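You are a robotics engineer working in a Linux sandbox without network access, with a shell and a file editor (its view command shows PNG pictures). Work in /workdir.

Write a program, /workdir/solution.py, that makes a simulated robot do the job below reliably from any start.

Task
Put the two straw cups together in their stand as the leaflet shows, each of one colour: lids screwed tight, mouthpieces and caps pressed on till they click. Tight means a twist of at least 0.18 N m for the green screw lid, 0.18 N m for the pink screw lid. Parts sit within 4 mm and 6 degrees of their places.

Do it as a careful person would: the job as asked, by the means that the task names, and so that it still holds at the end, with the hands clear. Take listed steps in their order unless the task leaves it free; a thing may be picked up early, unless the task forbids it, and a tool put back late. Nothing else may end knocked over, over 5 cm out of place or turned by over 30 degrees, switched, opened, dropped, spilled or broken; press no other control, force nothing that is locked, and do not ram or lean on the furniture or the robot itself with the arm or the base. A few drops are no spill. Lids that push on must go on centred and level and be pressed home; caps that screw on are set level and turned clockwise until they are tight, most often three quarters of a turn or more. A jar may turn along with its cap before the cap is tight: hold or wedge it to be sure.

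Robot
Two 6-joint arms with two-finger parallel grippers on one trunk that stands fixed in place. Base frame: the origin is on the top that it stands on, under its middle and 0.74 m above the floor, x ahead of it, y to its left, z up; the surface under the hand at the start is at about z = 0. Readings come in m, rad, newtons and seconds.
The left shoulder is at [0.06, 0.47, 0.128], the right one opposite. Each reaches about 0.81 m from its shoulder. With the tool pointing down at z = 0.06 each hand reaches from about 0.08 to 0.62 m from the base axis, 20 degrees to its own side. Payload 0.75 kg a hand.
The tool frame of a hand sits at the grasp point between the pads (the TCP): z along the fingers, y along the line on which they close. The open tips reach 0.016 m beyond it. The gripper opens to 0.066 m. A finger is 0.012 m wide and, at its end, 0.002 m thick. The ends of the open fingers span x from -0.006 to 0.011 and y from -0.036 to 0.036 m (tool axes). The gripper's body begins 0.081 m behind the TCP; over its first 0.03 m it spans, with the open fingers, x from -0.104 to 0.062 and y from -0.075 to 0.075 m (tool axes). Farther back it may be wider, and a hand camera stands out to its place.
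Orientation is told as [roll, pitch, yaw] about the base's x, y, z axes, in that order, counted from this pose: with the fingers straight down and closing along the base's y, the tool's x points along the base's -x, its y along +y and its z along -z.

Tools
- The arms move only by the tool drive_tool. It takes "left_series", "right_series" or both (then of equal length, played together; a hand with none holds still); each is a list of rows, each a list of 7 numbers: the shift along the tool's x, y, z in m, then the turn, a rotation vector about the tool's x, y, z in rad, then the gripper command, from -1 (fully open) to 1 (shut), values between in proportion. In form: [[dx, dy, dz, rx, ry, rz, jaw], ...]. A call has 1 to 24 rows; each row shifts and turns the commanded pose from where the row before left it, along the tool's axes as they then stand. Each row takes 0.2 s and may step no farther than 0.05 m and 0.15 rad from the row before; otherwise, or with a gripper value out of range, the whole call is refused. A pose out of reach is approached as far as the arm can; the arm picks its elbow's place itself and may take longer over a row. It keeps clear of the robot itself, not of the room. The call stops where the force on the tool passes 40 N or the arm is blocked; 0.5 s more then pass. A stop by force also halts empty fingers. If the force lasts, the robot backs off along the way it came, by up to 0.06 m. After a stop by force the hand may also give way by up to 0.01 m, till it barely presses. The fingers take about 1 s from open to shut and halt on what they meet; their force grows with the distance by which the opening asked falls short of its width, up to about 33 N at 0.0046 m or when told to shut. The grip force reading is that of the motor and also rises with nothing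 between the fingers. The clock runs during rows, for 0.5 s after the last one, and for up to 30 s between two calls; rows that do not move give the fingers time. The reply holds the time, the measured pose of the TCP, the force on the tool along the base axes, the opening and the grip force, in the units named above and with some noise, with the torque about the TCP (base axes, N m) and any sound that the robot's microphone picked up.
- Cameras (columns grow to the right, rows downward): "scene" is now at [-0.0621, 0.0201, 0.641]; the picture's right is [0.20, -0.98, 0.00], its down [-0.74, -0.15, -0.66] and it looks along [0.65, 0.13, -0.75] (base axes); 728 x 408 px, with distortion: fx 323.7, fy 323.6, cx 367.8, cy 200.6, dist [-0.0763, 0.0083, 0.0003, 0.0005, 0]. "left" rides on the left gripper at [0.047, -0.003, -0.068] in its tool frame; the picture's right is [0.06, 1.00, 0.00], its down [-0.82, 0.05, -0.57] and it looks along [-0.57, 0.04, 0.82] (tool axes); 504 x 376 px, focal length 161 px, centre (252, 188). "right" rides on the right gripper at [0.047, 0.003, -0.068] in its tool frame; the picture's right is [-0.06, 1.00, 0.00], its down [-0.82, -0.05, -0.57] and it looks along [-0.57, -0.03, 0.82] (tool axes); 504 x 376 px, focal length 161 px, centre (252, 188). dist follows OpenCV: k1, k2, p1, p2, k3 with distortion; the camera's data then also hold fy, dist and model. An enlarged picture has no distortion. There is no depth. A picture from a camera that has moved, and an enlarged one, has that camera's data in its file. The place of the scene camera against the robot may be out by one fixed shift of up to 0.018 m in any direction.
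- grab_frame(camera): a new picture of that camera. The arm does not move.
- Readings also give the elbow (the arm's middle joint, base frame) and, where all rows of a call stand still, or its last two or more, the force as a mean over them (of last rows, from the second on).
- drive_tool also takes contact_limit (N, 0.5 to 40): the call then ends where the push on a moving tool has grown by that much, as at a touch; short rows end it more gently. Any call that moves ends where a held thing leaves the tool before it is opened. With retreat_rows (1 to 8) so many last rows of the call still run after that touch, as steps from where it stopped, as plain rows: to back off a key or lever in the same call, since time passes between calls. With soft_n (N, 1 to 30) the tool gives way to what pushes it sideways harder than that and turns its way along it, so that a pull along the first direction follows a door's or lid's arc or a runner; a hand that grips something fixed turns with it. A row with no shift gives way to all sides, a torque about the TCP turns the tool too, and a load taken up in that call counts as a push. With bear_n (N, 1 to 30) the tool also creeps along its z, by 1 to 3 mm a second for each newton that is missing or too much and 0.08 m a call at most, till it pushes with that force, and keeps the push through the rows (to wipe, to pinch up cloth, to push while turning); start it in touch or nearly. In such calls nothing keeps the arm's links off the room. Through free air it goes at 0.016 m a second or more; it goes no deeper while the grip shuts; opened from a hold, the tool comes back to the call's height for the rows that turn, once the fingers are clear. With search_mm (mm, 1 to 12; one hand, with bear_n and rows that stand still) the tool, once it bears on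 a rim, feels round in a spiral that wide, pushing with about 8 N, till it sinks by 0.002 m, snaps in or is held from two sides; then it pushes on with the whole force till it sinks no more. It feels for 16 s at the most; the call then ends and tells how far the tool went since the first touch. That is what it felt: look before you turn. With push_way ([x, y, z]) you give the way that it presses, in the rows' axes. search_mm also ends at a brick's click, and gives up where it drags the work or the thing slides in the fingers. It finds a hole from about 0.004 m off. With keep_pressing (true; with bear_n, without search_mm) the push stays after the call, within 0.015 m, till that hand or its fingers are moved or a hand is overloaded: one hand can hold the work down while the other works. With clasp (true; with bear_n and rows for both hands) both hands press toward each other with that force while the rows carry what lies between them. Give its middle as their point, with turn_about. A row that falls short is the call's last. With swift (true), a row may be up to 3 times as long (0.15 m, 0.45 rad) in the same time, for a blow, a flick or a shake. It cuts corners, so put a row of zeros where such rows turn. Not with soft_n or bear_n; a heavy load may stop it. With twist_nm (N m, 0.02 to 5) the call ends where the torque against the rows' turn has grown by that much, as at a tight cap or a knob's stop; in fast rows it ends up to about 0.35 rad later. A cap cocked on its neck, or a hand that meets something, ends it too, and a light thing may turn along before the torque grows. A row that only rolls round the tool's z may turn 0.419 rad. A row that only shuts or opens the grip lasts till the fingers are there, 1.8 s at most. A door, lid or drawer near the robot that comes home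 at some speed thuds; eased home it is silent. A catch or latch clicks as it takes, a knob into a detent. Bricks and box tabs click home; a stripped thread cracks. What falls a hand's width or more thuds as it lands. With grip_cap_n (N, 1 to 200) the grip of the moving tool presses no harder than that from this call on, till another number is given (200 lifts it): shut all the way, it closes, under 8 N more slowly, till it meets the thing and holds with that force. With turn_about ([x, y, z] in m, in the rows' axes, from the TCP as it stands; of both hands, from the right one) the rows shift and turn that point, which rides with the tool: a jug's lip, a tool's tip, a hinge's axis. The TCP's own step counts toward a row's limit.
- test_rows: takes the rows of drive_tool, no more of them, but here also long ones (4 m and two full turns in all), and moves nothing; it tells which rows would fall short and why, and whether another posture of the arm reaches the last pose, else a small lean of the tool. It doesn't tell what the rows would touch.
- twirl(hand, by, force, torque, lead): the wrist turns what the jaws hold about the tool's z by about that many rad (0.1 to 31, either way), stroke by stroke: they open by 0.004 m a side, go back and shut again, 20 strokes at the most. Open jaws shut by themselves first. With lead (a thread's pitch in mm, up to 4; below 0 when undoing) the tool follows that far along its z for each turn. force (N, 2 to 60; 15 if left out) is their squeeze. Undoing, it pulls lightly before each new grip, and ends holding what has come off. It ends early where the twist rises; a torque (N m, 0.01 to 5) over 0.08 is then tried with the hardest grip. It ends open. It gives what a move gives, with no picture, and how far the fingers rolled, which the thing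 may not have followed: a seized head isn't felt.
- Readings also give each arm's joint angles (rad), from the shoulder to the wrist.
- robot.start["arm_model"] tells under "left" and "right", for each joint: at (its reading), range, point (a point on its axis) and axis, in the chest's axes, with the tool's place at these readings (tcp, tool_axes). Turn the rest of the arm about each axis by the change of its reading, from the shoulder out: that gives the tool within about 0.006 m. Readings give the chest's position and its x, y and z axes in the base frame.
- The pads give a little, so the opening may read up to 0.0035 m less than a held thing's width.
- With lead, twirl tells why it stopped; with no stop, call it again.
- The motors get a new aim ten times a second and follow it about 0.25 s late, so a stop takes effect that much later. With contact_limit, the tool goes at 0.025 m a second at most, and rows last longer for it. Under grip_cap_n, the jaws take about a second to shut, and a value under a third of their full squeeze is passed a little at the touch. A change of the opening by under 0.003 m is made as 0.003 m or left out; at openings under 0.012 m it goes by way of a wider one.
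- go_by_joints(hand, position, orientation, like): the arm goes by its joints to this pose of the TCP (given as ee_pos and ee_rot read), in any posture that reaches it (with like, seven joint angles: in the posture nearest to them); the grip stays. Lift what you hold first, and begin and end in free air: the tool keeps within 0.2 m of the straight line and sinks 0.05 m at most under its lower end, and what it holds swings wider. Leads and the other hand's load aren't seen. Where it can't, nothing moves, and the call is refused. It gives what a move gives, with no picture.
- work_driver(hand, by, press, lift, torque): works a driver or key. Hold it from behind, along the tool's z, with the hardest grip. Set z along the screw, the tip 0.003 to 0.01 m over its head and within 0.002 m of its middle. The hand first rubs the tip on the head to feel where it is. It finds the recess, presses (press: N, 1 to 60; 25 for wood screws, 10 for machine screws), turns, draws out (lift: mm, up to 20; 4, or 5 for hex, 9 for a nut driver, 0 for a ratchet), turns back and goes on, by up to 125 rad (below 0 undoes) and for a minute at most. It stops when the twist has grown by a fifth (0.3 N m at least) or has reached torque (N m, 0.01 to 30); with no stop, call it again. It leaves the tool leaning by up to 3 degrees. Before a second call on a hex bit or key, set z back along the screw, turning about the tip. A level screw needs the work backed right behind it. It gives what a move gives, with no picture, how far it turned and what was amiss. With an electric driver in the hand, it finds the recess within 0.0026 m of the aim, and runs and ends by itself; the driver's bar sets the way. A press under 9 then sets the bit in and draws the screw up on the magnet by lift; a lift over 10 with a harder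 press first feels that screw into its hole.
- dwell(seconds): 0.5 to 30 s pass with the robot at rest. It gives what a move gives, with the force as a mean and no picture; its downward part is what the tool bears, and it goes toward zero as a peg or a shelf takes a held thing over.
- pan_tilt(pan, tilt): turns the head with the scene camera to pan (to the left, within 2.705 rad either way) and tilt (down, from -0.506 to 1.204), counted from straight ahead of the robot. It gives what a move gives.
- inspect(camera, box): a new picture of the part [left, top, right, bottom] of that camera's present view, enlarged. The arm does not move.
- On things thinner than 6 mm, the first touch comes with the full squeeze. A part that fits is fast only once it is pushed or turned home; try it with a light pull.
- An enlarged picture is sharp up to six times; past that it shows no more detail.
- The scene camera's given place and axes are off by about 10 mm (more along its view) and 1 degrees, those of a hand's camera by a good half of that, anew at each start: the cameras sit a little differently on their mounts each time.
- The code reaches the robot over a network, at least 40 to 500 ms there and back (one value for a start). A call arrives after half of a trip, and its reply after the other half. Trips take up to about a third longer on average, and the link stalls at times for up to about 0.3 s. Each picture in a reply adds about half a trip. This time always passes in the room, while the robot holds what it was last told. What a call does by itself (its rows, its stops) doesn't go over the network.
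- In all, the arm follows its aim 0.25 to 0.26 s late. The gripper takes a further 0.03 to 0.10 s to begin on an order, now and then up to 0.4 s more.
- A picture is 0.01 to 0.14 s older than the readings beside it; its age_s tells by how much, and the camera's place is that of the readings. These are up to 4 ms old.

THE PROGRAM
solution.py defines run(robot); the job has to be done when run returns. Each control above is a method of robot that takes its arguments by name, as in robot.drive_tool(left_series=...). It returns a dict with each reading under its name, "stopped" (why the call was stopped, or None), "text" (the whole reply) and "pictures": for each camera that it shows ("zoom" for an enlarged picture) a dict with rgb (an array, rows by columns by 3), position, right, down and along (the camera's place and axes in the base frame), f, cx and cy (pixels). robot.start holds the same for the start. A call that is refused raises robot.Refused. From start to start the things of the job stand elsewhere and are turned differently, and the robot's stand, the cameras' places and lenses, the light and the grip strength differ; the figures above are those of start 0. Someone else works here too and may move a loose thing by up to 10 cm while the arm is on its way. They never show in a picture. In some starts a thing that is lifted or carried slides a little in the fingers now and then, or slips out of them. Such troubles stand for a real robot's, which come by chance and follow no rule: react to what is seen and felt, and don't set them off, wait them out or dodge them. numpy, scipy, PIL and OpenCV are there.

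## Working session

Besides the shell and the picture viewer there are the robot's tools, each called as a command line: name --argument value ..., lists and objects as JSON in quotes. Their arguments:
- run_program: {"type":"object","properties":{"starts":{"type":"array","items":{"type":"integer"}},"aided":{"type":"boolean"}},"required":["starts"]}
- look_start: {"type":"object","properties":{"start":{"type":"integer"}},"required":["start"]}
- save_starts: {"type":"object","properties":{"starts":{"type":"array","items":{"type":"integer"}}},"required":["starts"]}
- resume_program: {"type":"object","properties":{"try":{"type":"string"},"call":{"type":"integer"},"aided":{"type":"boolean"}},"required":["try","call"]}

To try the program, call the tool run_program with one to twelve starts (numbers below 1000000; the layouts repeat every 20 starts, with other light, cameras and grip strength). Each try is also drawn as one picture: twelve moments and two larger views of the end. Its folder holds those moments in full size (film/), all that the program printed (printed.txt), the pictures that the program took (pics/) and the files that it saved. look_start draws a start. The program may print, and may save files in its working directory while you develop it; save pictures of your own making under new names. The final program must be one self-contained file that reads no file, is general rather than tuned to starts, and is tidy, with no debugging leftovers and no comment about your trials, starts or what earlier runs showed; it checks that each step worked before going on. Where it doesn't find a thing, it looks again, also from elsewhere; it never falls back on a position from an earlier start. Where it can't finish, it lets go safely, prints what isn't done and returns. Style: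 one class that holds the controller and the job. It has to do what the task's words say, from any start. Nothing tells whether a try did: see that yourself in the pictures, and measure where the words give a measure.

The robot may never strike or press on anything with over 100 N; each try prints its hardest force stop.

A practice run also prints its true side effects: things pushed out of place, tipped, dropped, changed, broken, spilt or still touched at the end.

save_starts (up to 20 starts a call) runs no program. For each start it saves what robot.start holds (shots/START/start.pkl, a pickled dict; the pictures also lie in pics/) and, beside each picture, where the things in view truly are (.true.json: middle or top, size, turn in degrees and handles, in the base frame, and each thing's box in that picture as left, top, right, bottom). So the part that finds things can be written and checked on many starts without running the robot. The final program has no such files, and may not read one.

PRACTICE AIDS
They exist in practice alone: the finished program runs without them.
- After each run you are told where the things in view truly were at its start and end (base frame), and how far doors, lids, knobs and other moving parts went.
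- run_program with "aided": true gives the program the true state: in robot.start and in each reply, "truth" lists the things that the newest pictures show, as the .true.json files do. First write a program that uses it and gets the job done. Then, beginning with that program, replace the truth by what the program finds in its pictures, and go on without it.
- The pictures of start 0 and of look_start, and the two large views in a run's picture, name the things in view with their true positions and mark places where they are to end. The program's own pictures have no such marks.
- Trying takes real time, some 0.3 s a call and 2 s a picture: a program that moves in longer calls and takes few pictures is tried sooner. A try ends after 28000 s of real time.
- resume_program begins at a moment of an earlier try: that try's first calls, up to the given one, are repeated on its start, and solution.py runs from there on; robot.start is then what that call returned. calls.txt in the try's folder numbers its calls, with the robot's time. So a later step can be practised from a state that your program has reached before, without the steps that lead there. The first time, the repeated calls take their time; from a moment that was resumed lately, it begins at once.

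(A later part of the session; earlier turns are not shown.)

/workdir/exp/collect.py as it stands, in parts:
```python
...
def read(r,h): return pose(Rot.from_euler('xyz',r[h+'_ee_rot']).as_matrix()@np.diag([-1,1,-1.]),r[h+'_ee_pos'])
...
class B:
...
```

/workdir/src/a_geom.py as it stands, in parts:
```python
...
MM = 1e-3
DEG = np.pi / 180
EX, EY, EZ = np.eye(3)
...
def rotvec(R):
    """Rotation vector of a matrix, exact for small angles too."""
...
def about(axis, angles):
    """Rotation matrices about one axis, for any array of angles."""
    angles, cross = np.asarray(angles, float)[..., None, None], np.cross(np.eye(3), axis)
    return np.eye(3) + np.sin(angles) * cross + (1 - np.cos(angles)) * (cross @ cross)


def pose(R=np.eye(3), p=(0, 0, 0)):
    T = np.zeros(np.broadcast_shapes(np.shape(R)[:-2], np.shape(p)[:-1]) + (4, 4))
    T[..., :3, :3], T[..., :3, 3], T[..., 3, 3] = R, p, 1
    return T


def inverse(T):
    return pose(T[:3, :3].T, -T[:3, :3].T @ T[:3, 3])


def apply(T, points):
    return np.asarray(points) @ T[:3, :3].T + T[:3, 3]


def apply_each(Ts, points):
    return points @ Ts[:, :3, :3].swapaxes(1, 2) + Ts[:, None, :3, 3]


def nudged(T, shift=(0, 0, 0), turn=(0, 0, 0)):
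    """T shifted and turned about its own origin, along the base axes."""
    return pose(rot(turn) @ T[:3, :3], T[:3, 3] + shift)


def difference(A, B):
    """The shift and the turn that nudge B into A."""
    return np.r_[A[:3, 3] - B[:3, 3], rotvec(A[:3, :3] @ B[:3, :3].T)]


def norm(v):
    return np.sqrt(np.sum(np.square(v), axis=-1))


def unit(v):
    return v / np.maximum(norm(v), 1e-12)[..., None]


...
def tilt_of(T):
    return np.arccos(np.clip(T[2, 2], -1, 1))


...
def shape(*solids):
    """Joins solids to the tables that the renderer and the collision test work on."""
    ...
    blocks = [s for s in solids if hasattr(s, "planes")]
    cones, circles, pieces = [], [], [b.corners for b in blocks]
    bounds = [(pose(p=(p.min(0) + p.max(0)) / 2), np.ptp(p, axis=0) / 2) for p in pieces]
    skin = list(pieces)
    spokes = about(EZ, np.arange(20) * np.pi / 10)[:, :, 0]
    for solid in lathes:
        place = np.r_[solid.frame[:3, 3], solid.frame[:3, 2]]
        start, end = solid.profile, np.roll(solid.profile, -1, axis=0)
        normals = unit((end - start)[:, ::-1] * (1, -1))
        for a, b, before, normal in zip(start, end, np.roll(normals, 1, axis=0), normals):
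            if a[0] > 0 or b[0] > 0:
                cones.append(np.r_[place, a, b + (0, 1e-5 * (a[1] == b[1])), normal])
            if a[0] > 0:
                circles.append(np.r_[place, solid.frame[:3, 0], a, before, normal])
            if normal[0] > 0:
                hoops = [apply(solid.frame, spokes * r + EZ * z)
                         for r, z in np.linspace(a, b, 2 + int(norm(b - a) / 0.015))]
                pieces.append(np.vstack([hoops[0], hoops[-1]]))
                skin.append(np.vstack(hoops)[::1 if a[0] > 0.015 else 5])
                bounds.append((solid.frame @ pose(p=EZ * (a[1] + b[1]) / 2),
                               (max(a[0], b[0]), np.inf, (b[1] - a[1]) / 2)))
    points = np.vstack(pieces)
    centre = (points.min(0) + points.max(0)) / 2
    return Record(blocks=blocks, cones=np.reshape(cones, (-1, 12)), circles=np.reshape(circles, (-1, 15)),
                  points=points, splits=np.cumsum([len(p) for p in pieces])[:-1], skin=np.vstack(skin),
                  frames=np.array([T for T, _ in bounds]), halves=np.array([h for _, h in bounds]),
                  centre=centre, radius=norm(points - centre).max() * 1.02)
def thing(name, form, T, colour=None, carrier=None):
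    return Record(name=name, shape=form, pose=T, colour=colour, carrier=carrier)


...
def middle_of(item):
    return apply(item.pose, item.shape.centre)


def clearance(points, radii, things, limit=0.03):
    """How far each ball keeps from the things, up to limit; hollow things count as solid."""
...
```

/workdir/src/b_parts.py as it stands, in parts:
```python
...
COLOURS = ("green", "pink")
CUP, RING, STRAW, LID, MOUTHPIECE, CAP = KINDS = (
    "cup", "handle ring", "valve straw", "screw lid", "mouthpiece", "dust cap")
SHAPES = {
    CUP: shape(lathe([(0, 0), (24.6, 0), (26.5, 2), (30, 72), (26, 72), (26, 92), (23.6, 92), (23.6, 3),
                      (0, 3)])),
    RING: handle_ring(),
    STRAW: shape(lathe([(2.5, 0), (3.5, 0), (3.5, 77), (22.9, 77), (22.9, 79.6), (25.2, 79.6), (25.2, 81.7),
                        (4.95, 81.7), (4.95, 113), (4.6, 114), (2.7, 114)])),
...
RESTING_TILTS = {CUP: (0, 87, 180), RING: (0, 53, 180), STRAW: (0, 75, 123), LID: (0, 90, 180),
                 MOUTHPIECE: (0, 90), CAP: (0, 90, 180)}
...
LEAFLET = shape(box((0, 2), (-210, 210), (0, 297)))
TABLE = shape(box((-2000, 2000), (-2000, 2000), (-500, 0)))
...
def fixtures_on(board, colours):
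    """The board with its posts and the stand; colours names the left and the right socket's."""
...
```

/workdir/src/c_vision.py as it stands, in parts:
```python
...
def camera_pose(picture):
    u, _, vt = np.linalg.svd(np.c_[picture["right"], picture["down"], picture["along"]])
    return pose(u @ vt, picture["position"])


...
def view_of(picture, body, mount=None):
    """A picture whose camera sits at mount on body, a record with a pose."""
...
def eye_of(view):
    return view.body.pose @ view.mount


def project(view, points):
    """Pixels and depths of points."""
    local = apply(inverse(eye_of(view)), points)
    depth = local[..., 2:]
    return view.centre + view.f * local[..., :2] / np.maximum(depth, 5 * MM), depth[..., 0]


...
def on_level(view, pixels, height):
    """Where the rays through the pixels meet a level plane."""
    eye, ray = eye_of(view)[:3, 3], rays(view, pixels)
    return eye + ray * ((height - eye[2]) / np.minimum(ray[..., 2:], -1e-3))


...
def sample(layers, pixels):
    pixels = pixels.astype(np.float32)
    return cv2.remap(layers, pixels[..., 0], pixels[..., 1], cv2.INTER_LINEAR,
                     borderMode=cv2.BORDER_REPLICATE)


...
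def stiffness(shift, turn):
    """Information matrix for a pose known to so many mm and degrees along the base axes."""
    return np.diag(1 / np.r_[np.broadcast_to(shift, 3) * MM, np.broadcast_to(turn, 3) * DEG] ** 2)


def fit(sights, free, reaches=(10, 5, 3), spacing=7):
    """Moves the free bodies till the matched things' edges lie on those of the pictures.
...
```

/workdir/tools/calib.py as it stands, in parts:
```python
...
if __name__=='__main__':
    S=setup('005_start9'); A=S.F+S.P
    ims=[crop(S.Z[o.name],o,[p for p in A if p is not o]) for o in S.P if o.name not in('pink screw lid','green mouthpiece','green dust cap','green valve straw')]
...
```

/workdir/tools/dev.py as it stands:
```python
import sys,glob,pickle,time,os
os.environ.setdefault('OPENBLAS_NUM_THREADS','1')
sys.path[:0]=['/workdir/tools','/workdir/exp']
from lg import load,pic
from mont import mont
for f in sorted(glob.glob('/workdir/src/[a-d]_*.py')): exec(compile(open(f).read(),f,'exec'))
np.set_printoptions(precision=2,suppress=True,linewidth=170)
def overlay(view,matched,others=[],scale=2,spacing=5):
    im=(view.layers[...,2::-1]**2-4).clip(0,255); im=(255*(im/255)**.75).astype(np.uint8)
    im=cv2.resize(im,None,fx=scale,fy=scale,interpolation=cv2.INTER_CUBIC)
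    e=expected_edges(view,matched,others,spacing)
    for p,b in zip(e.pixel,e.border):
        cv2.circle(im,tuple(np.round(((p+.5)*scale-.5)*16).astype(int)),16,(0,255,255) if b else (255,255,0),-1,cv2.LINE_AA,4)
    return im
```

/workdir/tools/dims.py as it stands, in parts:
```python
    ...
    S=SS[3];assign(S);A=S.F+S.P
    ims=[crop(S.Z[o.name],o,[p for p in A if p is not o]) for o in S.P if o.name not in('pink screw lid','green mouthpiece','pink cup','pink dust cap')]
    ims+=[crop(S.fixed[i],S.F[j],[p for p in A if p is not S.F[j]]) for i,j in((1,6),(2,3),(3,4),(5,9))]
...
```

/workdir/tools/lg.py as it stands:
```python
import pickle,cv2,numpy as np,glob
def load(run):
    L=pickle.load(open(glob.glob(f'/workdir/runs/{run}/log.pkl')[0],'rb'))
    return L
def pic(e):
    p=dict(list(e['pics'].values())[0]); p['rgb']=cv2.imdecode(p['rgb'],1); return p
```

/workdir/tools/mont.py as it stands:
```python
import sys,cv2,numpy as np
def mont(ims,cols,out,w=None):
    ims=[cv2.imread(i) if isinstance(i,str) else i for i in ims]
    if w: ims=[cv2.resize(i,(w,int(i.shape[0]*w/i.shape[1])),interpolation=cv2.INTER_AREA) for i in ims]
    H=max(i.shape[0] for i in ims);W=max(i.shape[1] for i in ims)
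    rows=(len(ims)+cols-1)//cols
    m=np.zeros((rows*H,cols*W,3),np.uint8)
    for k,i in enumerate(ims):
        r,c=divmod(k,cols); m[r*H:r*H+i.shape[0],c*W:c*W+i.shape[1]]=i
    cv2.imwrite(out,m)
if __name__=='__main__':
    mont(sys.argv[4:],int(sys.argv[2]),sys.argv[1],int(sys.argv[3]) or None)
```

View /workdir/pics/a.png

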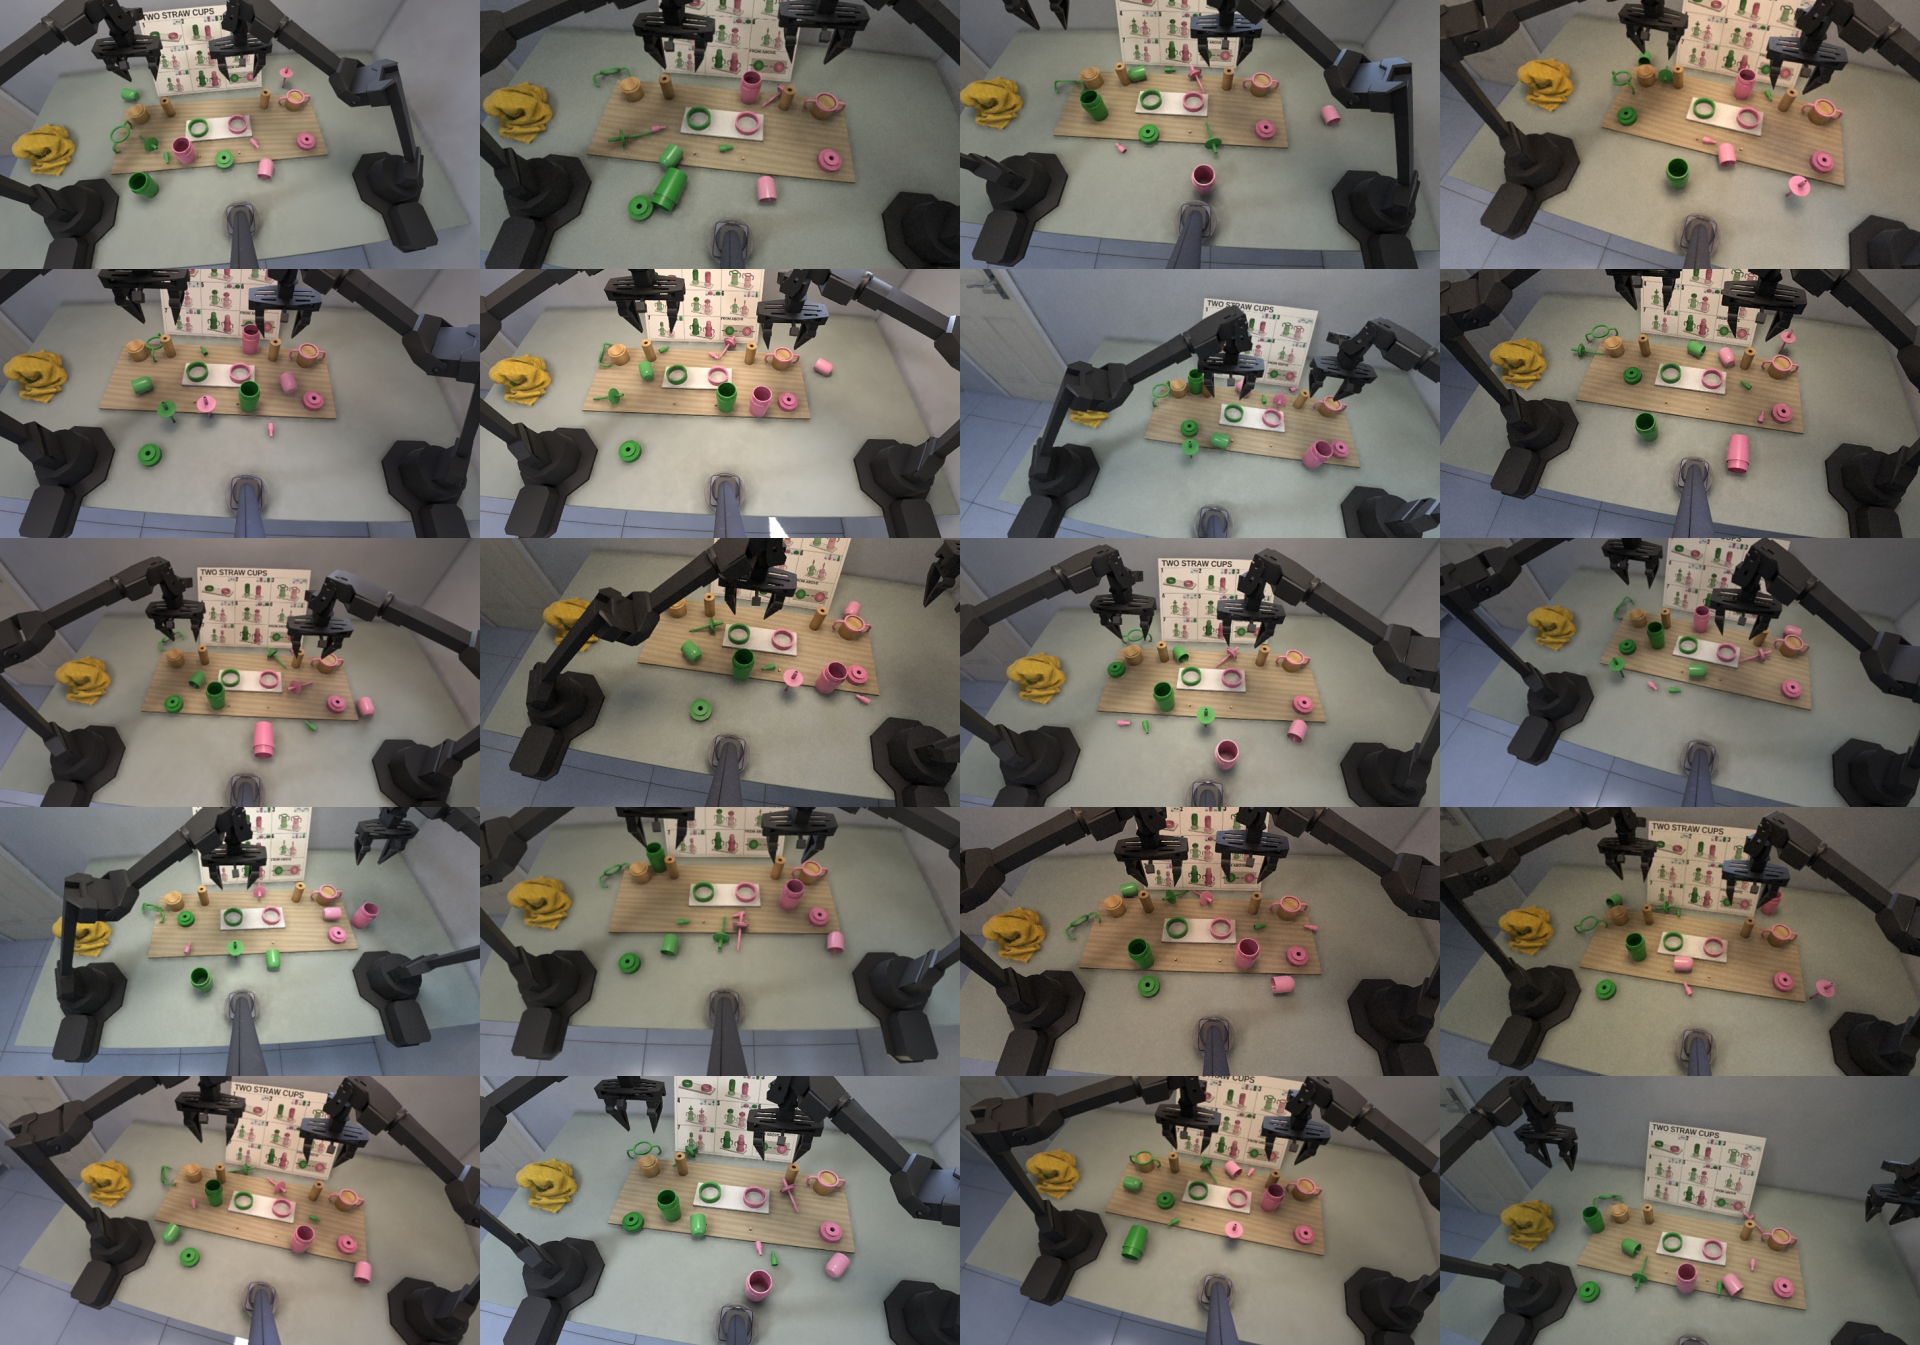

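```bash
cd /workdir; python3 - <<'E'
s=open('src/a_geom.py').read()
s=s.replace('''        normals = unit((end - start)[:, ::-1] * (1, -1))
''','''        normals = unit((end - start)[:, ::-1] * (1, -1))
        see_through = start[:, 0].min() > 0.7 * start[:, 0].max()
        if see_through:
            cuts = apply(solid.frame, spokes[:, None] * start[:, :1] + EZ * start[:, 1:])
            pieces += list(np.concatenate([cuts, np.roll(cuts, 1, axis=0)], 1))
''')
s=s.replace('''                pieces.append(np.vstack([hoops[0], hoops[-1]]))
''','''                pieces += [] if see_through else [np.vstack([hoops[0], hoops[-1]])]
''')
open('src/a_geom.py','w').write(s)
E
printf '\n\n' >> src/c_vision.py
cat > src/d_find.py <<'E'
# ---------------------------------------------------------------------------- finding things

def mosaic(pictures, f=780.0):
    """Joins enlarged pictures from one camera pose to one large picture."""
    centres = [np.array([p["cx"], p["cy"]]) for p in pictures]
    low = np.min([-c / p["f"] for c, p in zip(centres, pictures)], 0)
    high = np.max([(p["rgb"].shape[1::-1] - c) / p["f"] for c, p in zip(centres, pictures)], 0)
    size, centre = tuple(((high - low) * f / 2).astype(int) * 2), -low * f
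    total = np.zeros(size[::-1] + (4,), np.float32)
    for own_centre, picture in zip(centres, pictures):
        scale = f / picture["f"]
        ramps = [np.minimum(np.arange(n), np.arange(n)[::-1]).clip(0, 20) for n in picture["rgb"].shape[:2]]
        weight = np.outer(*ramps).astype(np.float32)[..., None]
        total += cv2.warpAffine(np.dstack([picture["rgb"] * weight, weight]),
                                np.c_[np.eye(2) * scale, centre - 0.5 - scale * (own_centre - 0.5)], size)
    return dict(pictures[0], rgb=total[..., :3] / (total[..., 3:] + 1e-6), f=f, cx=centre[0], cy=centre[1])


def find_stand(view):
    """The rough pose of the board under the stand, and the colours of the left and right socket."""
    cell = 3 * MM
    xs, ys = np.arange(0.1, 0.6, cell), np.arange(-0.45, 0.45, cell)
    spots = np.stack(np.broadcast_arrays(xs[:, None], ys, 0.03), -1)
    above = sample(view.layers, project(view, spots)[0])
    tint, light = above[..., 3:].max(-1), np.log(above[..., :3].min(-1))
    grid = np.stack(np.mgrid[-25:26, -48:49, 0:1], -1)[:, :, 0] * cell
    options = []
    for yaw in np.arange(-20, 21, 4) * DEG:
        x, y, _ = np.moveaxis(np.abs(grid @ about(EZ, yaw)), -1, 0) / MM
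        radius = np.hypot(x, y - 68)
        socket = np.abs(radius - 31) < 4
        plate, around = (x < 36) & (y < 110) & (np.abs(radius - 31) > 12), (x > 58) | (y > 122)
        score = sum(cv2.filter2D(layer, -1, np.float32(plus / plus.sum() - minus / minus.sum()))
                    for layer, plus, minus in ((tint, socket, plate), (light, plate, around)))
        i, j = np.unravel_index(score.argmax(), score.shape)
        options.append((score[i, j], yaw, i, j))
    score, yaw, i, j = max(options)
    if score < 0.4:
        return None, None
    green = above[max(i - 14, 0):i + 15, :, 3] - above[max(i - 14, 0):i + 15, :, 4]
    green_left = green[:, j:j + 36].sum() > green[:, max(j - 36, 0):j].sum()
    return pose(about(EZ, yaw), (xs[i], ys[j], 0)), COLOURS[::1 if green_left else -1]


def find_leaflet(view, board):
    """The pose of the bright sheet that leans back behind the board."""
    border = np.array([(0, y, 0, 0, 0, 1) for y in np.linspace(-0.2, 0.2, 30)]
                      + [(0, 0.21 * side, z, 0, -side, 0) for side in (1, -1) for z in np.linspace(0, 0.15, 20)])
    x, y, yaw = np.mgrid[0.12:0.26:0.003, -0.09:0.09:0.003, -0.1:0.11:0.025].reshape(3, -1)
    poses = board.pose @ pose(about(EZ, yaw) @ about(EY, 28 * DEG), np.c_[x, y, 0 * x])
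    light = np.log(view.layers[..., :3].sum(-1))
    inside, outside = (sample(light, project(view, apply_each(poses, border[:, :3] + border[:, 3:] * step))[0])
                       for step in (3 * MM, -3 * MM))
    return poses[np.clip(inside - outside, -0.1, 0.1).sum(1).argmax()]


def silhouette(view, form, T, margin=0):
    """The pixels that a shape covers at half the picture's size: a mask and its top left corner."""
    pixels, depth = project(view, apply(T, form.points))
    pixels = np.clip((pixels - 0.5) / 2, -300, view.size / 2 + 300)
    corner = np.floor(pixels.min(0)).astype(int) - margin - 1
    size = np.ceil(pixels.max(0)).astype(int) + margin + 2 - corner
    mask = np.zeros(size[::-1] * 2, np.uint8)
    if depth.max() > 0.02:
        for piece in np.split(np.int32(((pixels - corner) * 2 + 0.5) * 16), form.splits):
            cv2.fillConvexPoly(mask, cv2.convexHull(piece), 255, shift=4)
    return cv2.resize(mask, tuple(size), interpolation=cv2.INTER_AREA) / np.float32(255), corner


def window(image, corner, size):
    """A part of an image, with zeros where it lies outside."""
    return cv2.warpAffine(image, np.c_[np.eye(2), -np.asarray(corner)], tuple(map(int, size)),
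                          flags=cv2.INTER_NEAREST)


def covered(view, things):
    size = view.size // 2
    total = np.zeros(size[::-1], np.float32)
    for item in things:
        mask, corner = silhouette(view, item.shape, item.pose)
        total = np.maximum(total, window(mask, -corner, size))
    return total


def evidence(view, colour, known):
    """For each pixel: 1 if it has the colour, -1 if not, 0 where a thing could be hidden."""
    tints = cv2.resize(view.layers[..., 3:], tuple(view.size // 2), interpolation=cv2.INTER_AREA)
    own, other = tints[..., COLOURS.index(colour)], tints[..., 1 - COLOURS.index(colour)]
    grow = np.ones((3, 3), np.uint8)
    alike = cv2.dilate(covered(view, [item for item in known if item.colour == colour]), grow)
    screens = covered(view, [item for item in known if item.colour is None or "post" in item.name])
    return (own - (1 - own) * (1 - cv2.dilate(np.maximum(other, screens), grow))) * (1 - alike)


def resting_poses(kind):
    """The ways in which a part can lie on a level top, with its middle over the origin."""
    form, poses = SHAPES[kind], []
    for tilt in RESTING_TILTS[kind]:
        count = (36 if kind == STRAW else 24) if tilt % 180 else 12 if kind == RING else 1
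        for yaw in np.arange(count) * (10 if kind == STRAW else 15) * DEG:
            R = about(EZ, yaw) @ about(EX, tilt * DEG)
            poses.append(pose(R, np.r_[-(R @ form.centre)[:2], -(form.points @ R[2]).min()]))
    return poses


def alike_poses(a, b, shift=0.015, turn=35 * DEG):
    crossed = a.kind == RING and abs(a.pose[:3, 0] @ b.pose[:3, 0]) < np.cos(turn)
    return (norm(middle_of(a) - middle_of(b)) < shift and a.pose[:3, 2] @ b.pose[:3, 2] > np.cos(turn)
            and not crossed)


def placed(part, T):
    return Record(**{**vars(part), "pose": T, "carrier": None})


def set_down(view, item, supports):
    """Slides a thing along the line of sight till it rests on the supports; False if it can't."""
    slides = np.arange(-30, 24)[:, None] * 1.5 * MM * unit(middle_of(item) - eye_of(view)[:3, 3])
    gaps = clearance(apply(item.pose, item.shape.skin) + slides[:, None], 0, supports).min(1)
    best = np.argmin(np.abs(gaps) + 0.1 * norm(slides))
    item.pose = nudged(item.pose, slides[best])
    return abs(gaps[best]) < 5 * MM


def guesses(view, parts, weights, ignored):
    """Poses at which the parts' silhouettes cover the patches of their colour."""
    seen = np.uint8(weights > 0.3)
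    count, labels, boxes, _ = cv2.connectedComponentsWithStats(cv2.dilate(seen & ~ignored, np.ones((5, 5))))
    areas, tint = np.bincount(labels[seen > 0], minlength=count), np.maximum(weights, 0)
    found = []
    for part in parts:
        form, options, attitudes = part.shape, [], resting_poses(part.kind)
        for area, (left, top, width, height, _) in zip(areas[1:], boxes[1:]):
            spot, local = np.array([2 * left + width, 2 * top + height]), []
            for T in attitudes if area > 25 else []:
                level = apply(T, form.centre)[2] + 5 * MM
                middle = on_level(view, spot, level)
                scale = view.f / project(view, middle)[1] / 2
                if norm(middle[:2]) > 0.95 or area < 0.1 * (form.radius * scale) ** 2:
                    break
                mask, corner = silhouette(view, form, nudged(T, middle - apply(T, form.centre)), 3)
                size = np.array(mask.shape[::-1])
                start = np.array([left, top]) - size * 3 // 4
                span = np.array([width, height]) + size * 3 // 2
                band = cv2.dilate(mask, np.ones((7, 7))) - mask
                score = (cv2.matchTemplate(window(weights, start, span), mask, cv2.TM_CCORR)
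                         - cv2.matchTemplate(window(tint, start, span), band, cv2.TM_CCORR))
                _, best, _, at = cv2.minMaxLoc(score)
                middle = on_level(view, spot + 2 * (start + at - corner), level)
                local.append((best, best / mask.sum(), placed(part, nudged(T, middle - apply(T, form.centre)))))
            kept = []
            for _, quality, guess in sorted(local, key=lambda option: -option[0]):
                if quality > 0.15 and len(kept) < 5 and not any(alike_poses(guess, other) for other in kept):
                    kept.append(guess)
                    options.append((quality - 0.04 * len(kept), guess))
        found += [guess for _, guess in sorted(options, key=lambda option: -option[0])[:12]]
    return found


def near_in(view, item, things):
    """The things that may touch or cover the item in the picture."""
    eye = eye_of(view)[:3, 3]
    sight = np.array([middle_of(t) for t in [item] + things]) - eye
    spread_of = np.arcsin(np.minimum([t.shape.radius for t in [item] + things] / norm(sight), 1))
    apart = np.arccos(np.clip(unit(sight) @ unit(sight[0]), -1, 1))
    return [t for t, close in zip(things, (apart < spread_of + spread_of[0] + 0.03)[1:]) if close]


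def judge(view, item, weights):
    """Notes how well the picture bears out a fitted thing."""
    item.mask, item.corner = silhouette(view, item.shape, item.pose)
    votes, match = window(weights, item.corner, item.mask.shape[::-1]) * item.mask, item.match
    item.area = max(item.mask.sum(), 1)
    item.seen, item.missed = votes.clip(0).sum() / item.area, -votes.clip(None, 0).sum() / item.area
    item.claim = votes.clip(0)
    item.worth = ((item.seen - 1.5 * item.missed) * item.area
                  + 8 * (match.outline - 0.5) * match.outer + 8 * (match.detail - 0.4) * match.inner)


def locate(view, parts, known, supports, leaflet, hints=()):
    """Poses for parts of one colour that together explain the picture best, by the parts' names."""
    weights = evidence(view, parts[0].colour, known)
    printed = covered(view, [thing("print", PRINT, leaflet.pose)]) > 0
    options = {part.name: [None] for part in parts}
    for guess in list(hints) + guesses(view, parts, weights, printed):
        others = near_in(view, guess, known)
        fit([(view, [guess], others)], [(guess, stiffness(6, 12))], (9, 6, 4), 5)
        if set_down(view, guess, supports) and not behind(leaflet, guess):
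            fit([(view, [guess], others)], [(guess, stiffness(1.5, 4))], (4, 3), 5)
            judge(view, guess, weights)
            if guess.seen > 0.2 and guess.missed < 0.3 and guess.worth > 0.15 * guess.area:
                options[guess.name].append(guess)
    options = [[None] + sorted(found[1:], key=lambda g: -g.worth / g.area)[:8] for found in options.values()]
    total = np.zeros([len(found) for found in options], np.float32)
    for i, first in enumerate(options):
        np.moveaxis(total, i, -1)[...] += [0 if a is None else a.worth - 0.1 * a.area for a in first]
        for j, second in enumerate(options[:i]):
            np.moveaxis(total, (i, j), (-2, -1))[...] -= [[conflict(a, b) for b in second] for a in first]
    chosen = [found[k] for found, k in zip(options, np.unravel_index(total.argmax(), total.shape)) if k]
    return {item.name: item.pose for item in chosen}


def behind(leaflet, item):
    x, y, _ = apply(inverse(leaflet.pose), middle_of(item))
    return x > 0 and abs(y) < 0.21


def conflict(a, b):
    """What two guesses lose by claiming the same pixels or the same space."""
    if a is None or b is None or norm(middle_of(a) - middle_of(b)) > 0.25:
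        return 0
    shared = np.minimum(a.claim, window(b.claim, a.corner - b.corner, a.claim.shape[::-1])).sum()
    depth = -min(clearance(apply(p.pose, p.shape.skin), 0, [q]).min() for p, q in ((a, b), (b, a))) if shared else 0
    return shared + min(a.area, b.area) * np.clip(depth / (6 * MM) - 0.7, 0, 2)


E
sed -i 's/^LEAFLET = .*/&\nPRINT = shape(box((0, 2), (-210, 210), (45, 297)))/' src/b_parts.py
cat > tools/det0.py <<'E'
from dev import *
def test(run):
    L=load(run); tiles=[pic(e) for e in L if e['tag']=='tile']
    if not tiles: return
    truth={t['name']:t for t in [e for e in L if e['tag']=='full'][0]['truth']}
    t0=time.time(); M=mosaic(tiles); cam=Record(pose=camera_pose(M)); v=view_of(M,cam); c0=cam.pose.copy()
    T,cols=find_stand(v); B=Record(pose=T); F=fixtures_on(B,cols)
    fit([(v,F,[])],[(cam,stiffness(12,1.2)),(B,stiffness((30,30,.01),(.001,.001,4)))],(24,16,10,6,4,3),9)
    lf=thing('leaflet',LEAFLET,find_leaflet(v,B),'white')
    print(run,cols,B.pose[:3,3]/MM,rotvec(B.pose)/DEG,difference(cam.pose,c0)/np.repeat([MM,DEG],3),(lf.pose[:3,3]-B.pose[:3,3])/MM,[round(f.match.share,2) for f in F][:5],time.time()-t0)
    off=B.pose[:3,3]-(np.array(truth['pink screw lid']['centre'])+[.085,.29,0]); off[2]=0
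    P=[]
    for c in COLOURS:
        parts=[Record(**vars(thing(f'{c} {k}',SHAPES[k],None,c)),kind=k) for k in KINDS]
        r=locate(v,parts,F,F+[thing('table',TABLE,pose())],lf)
        for p in parts:
            p.pose=r.get(p.name); t=truth.get(p.name)
            if p.pose is None: print('  missing',p.name); continue
            P.append(p); e=(middle_of(p)-off-t['centre'])/MM
            if norm(e)>5 or abs(tilt_of(p.pose)/DEG-t['tilt'])>5: print('  ',p.name,e,round(tilt_of(p.pose)/DEG),t['tilt'])
    print(time.time()-t0)
    return overlay(v,F+P+[lf],[],1)
ims=[test(r) for r in('005_start2','005_start5','005_start9','005_start12')]
cv2.imwrite('/workdir/pics/a.png',ims[0])
E
cd tools; python3 det0.py
```

```text
005_start2 ('green', 'pink') [294.35  47.99   0.  ] [0.  0.  0.3] [  2.5    0.96 -17.55  -0.49   0.45   0.02] [191.94  12.99  -0.  ] [np.float64(0.91), np.float64(0.82), np.float64(0.93), np.float64(0.97), np.float64(1.0)] 0.5138895511627197
   green valve straw [-188.98  -88.88   10.11] 125 75
   green screw lid [129.02 -50.28  25.48] 90 0
   green mouthpiece [-0.47 -0.54  2.73] 83 90
  missing green dust cap
  missing pink valve straw
4.566779851913452
005_start5 ('green', 'pink') [359.58  94.39   0.  ] [ 0.    0.   -0.04] [  1.19   0.74 -15.4   -0.4   -0.21   0.04] [189.01  14.88  -0.  ] [np.float64(0.92), np.float64(0.64), np.float64(0.88), np.float64(0.91), np.float64(0.97)] 0.48362302780151367
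4.502732515335083
005_start9 ('green', 'pink') [371.76   1.39   0.  ] [-0.   -0.   -0.14] [ 1.64 -0.22 -1.18  0.15  0.65 -0.  ] [186.    -0.47   0.  ] [np.float64(0.95), np.float64(0.7), np.float64(0.82), np.float64(0.97), np.float64(0.97)] 0.5025918483734131
   green mouthpiece [-0.38 -0.16  0.05] 96 90
   green dust cap [ 1.73 -0.03 -0.92] 95 90
4.722549915313721
005_start12 ('green', 'pink') [374.61  55.87   0.  ] [-0.  -0.   0.1] [ 2.14 -0.78 -2.92  0.65  0.82 -0.09] [191.97  15.34   0.  ] [np.float64(0.92), np.float64(0.79), np.float64(0.86), np.float64(0.97), np.float64(0.97)] 0.458876371383667
   green handle ring [-3.94 -2.18  3.72] 49 53
4.644120454788208
```

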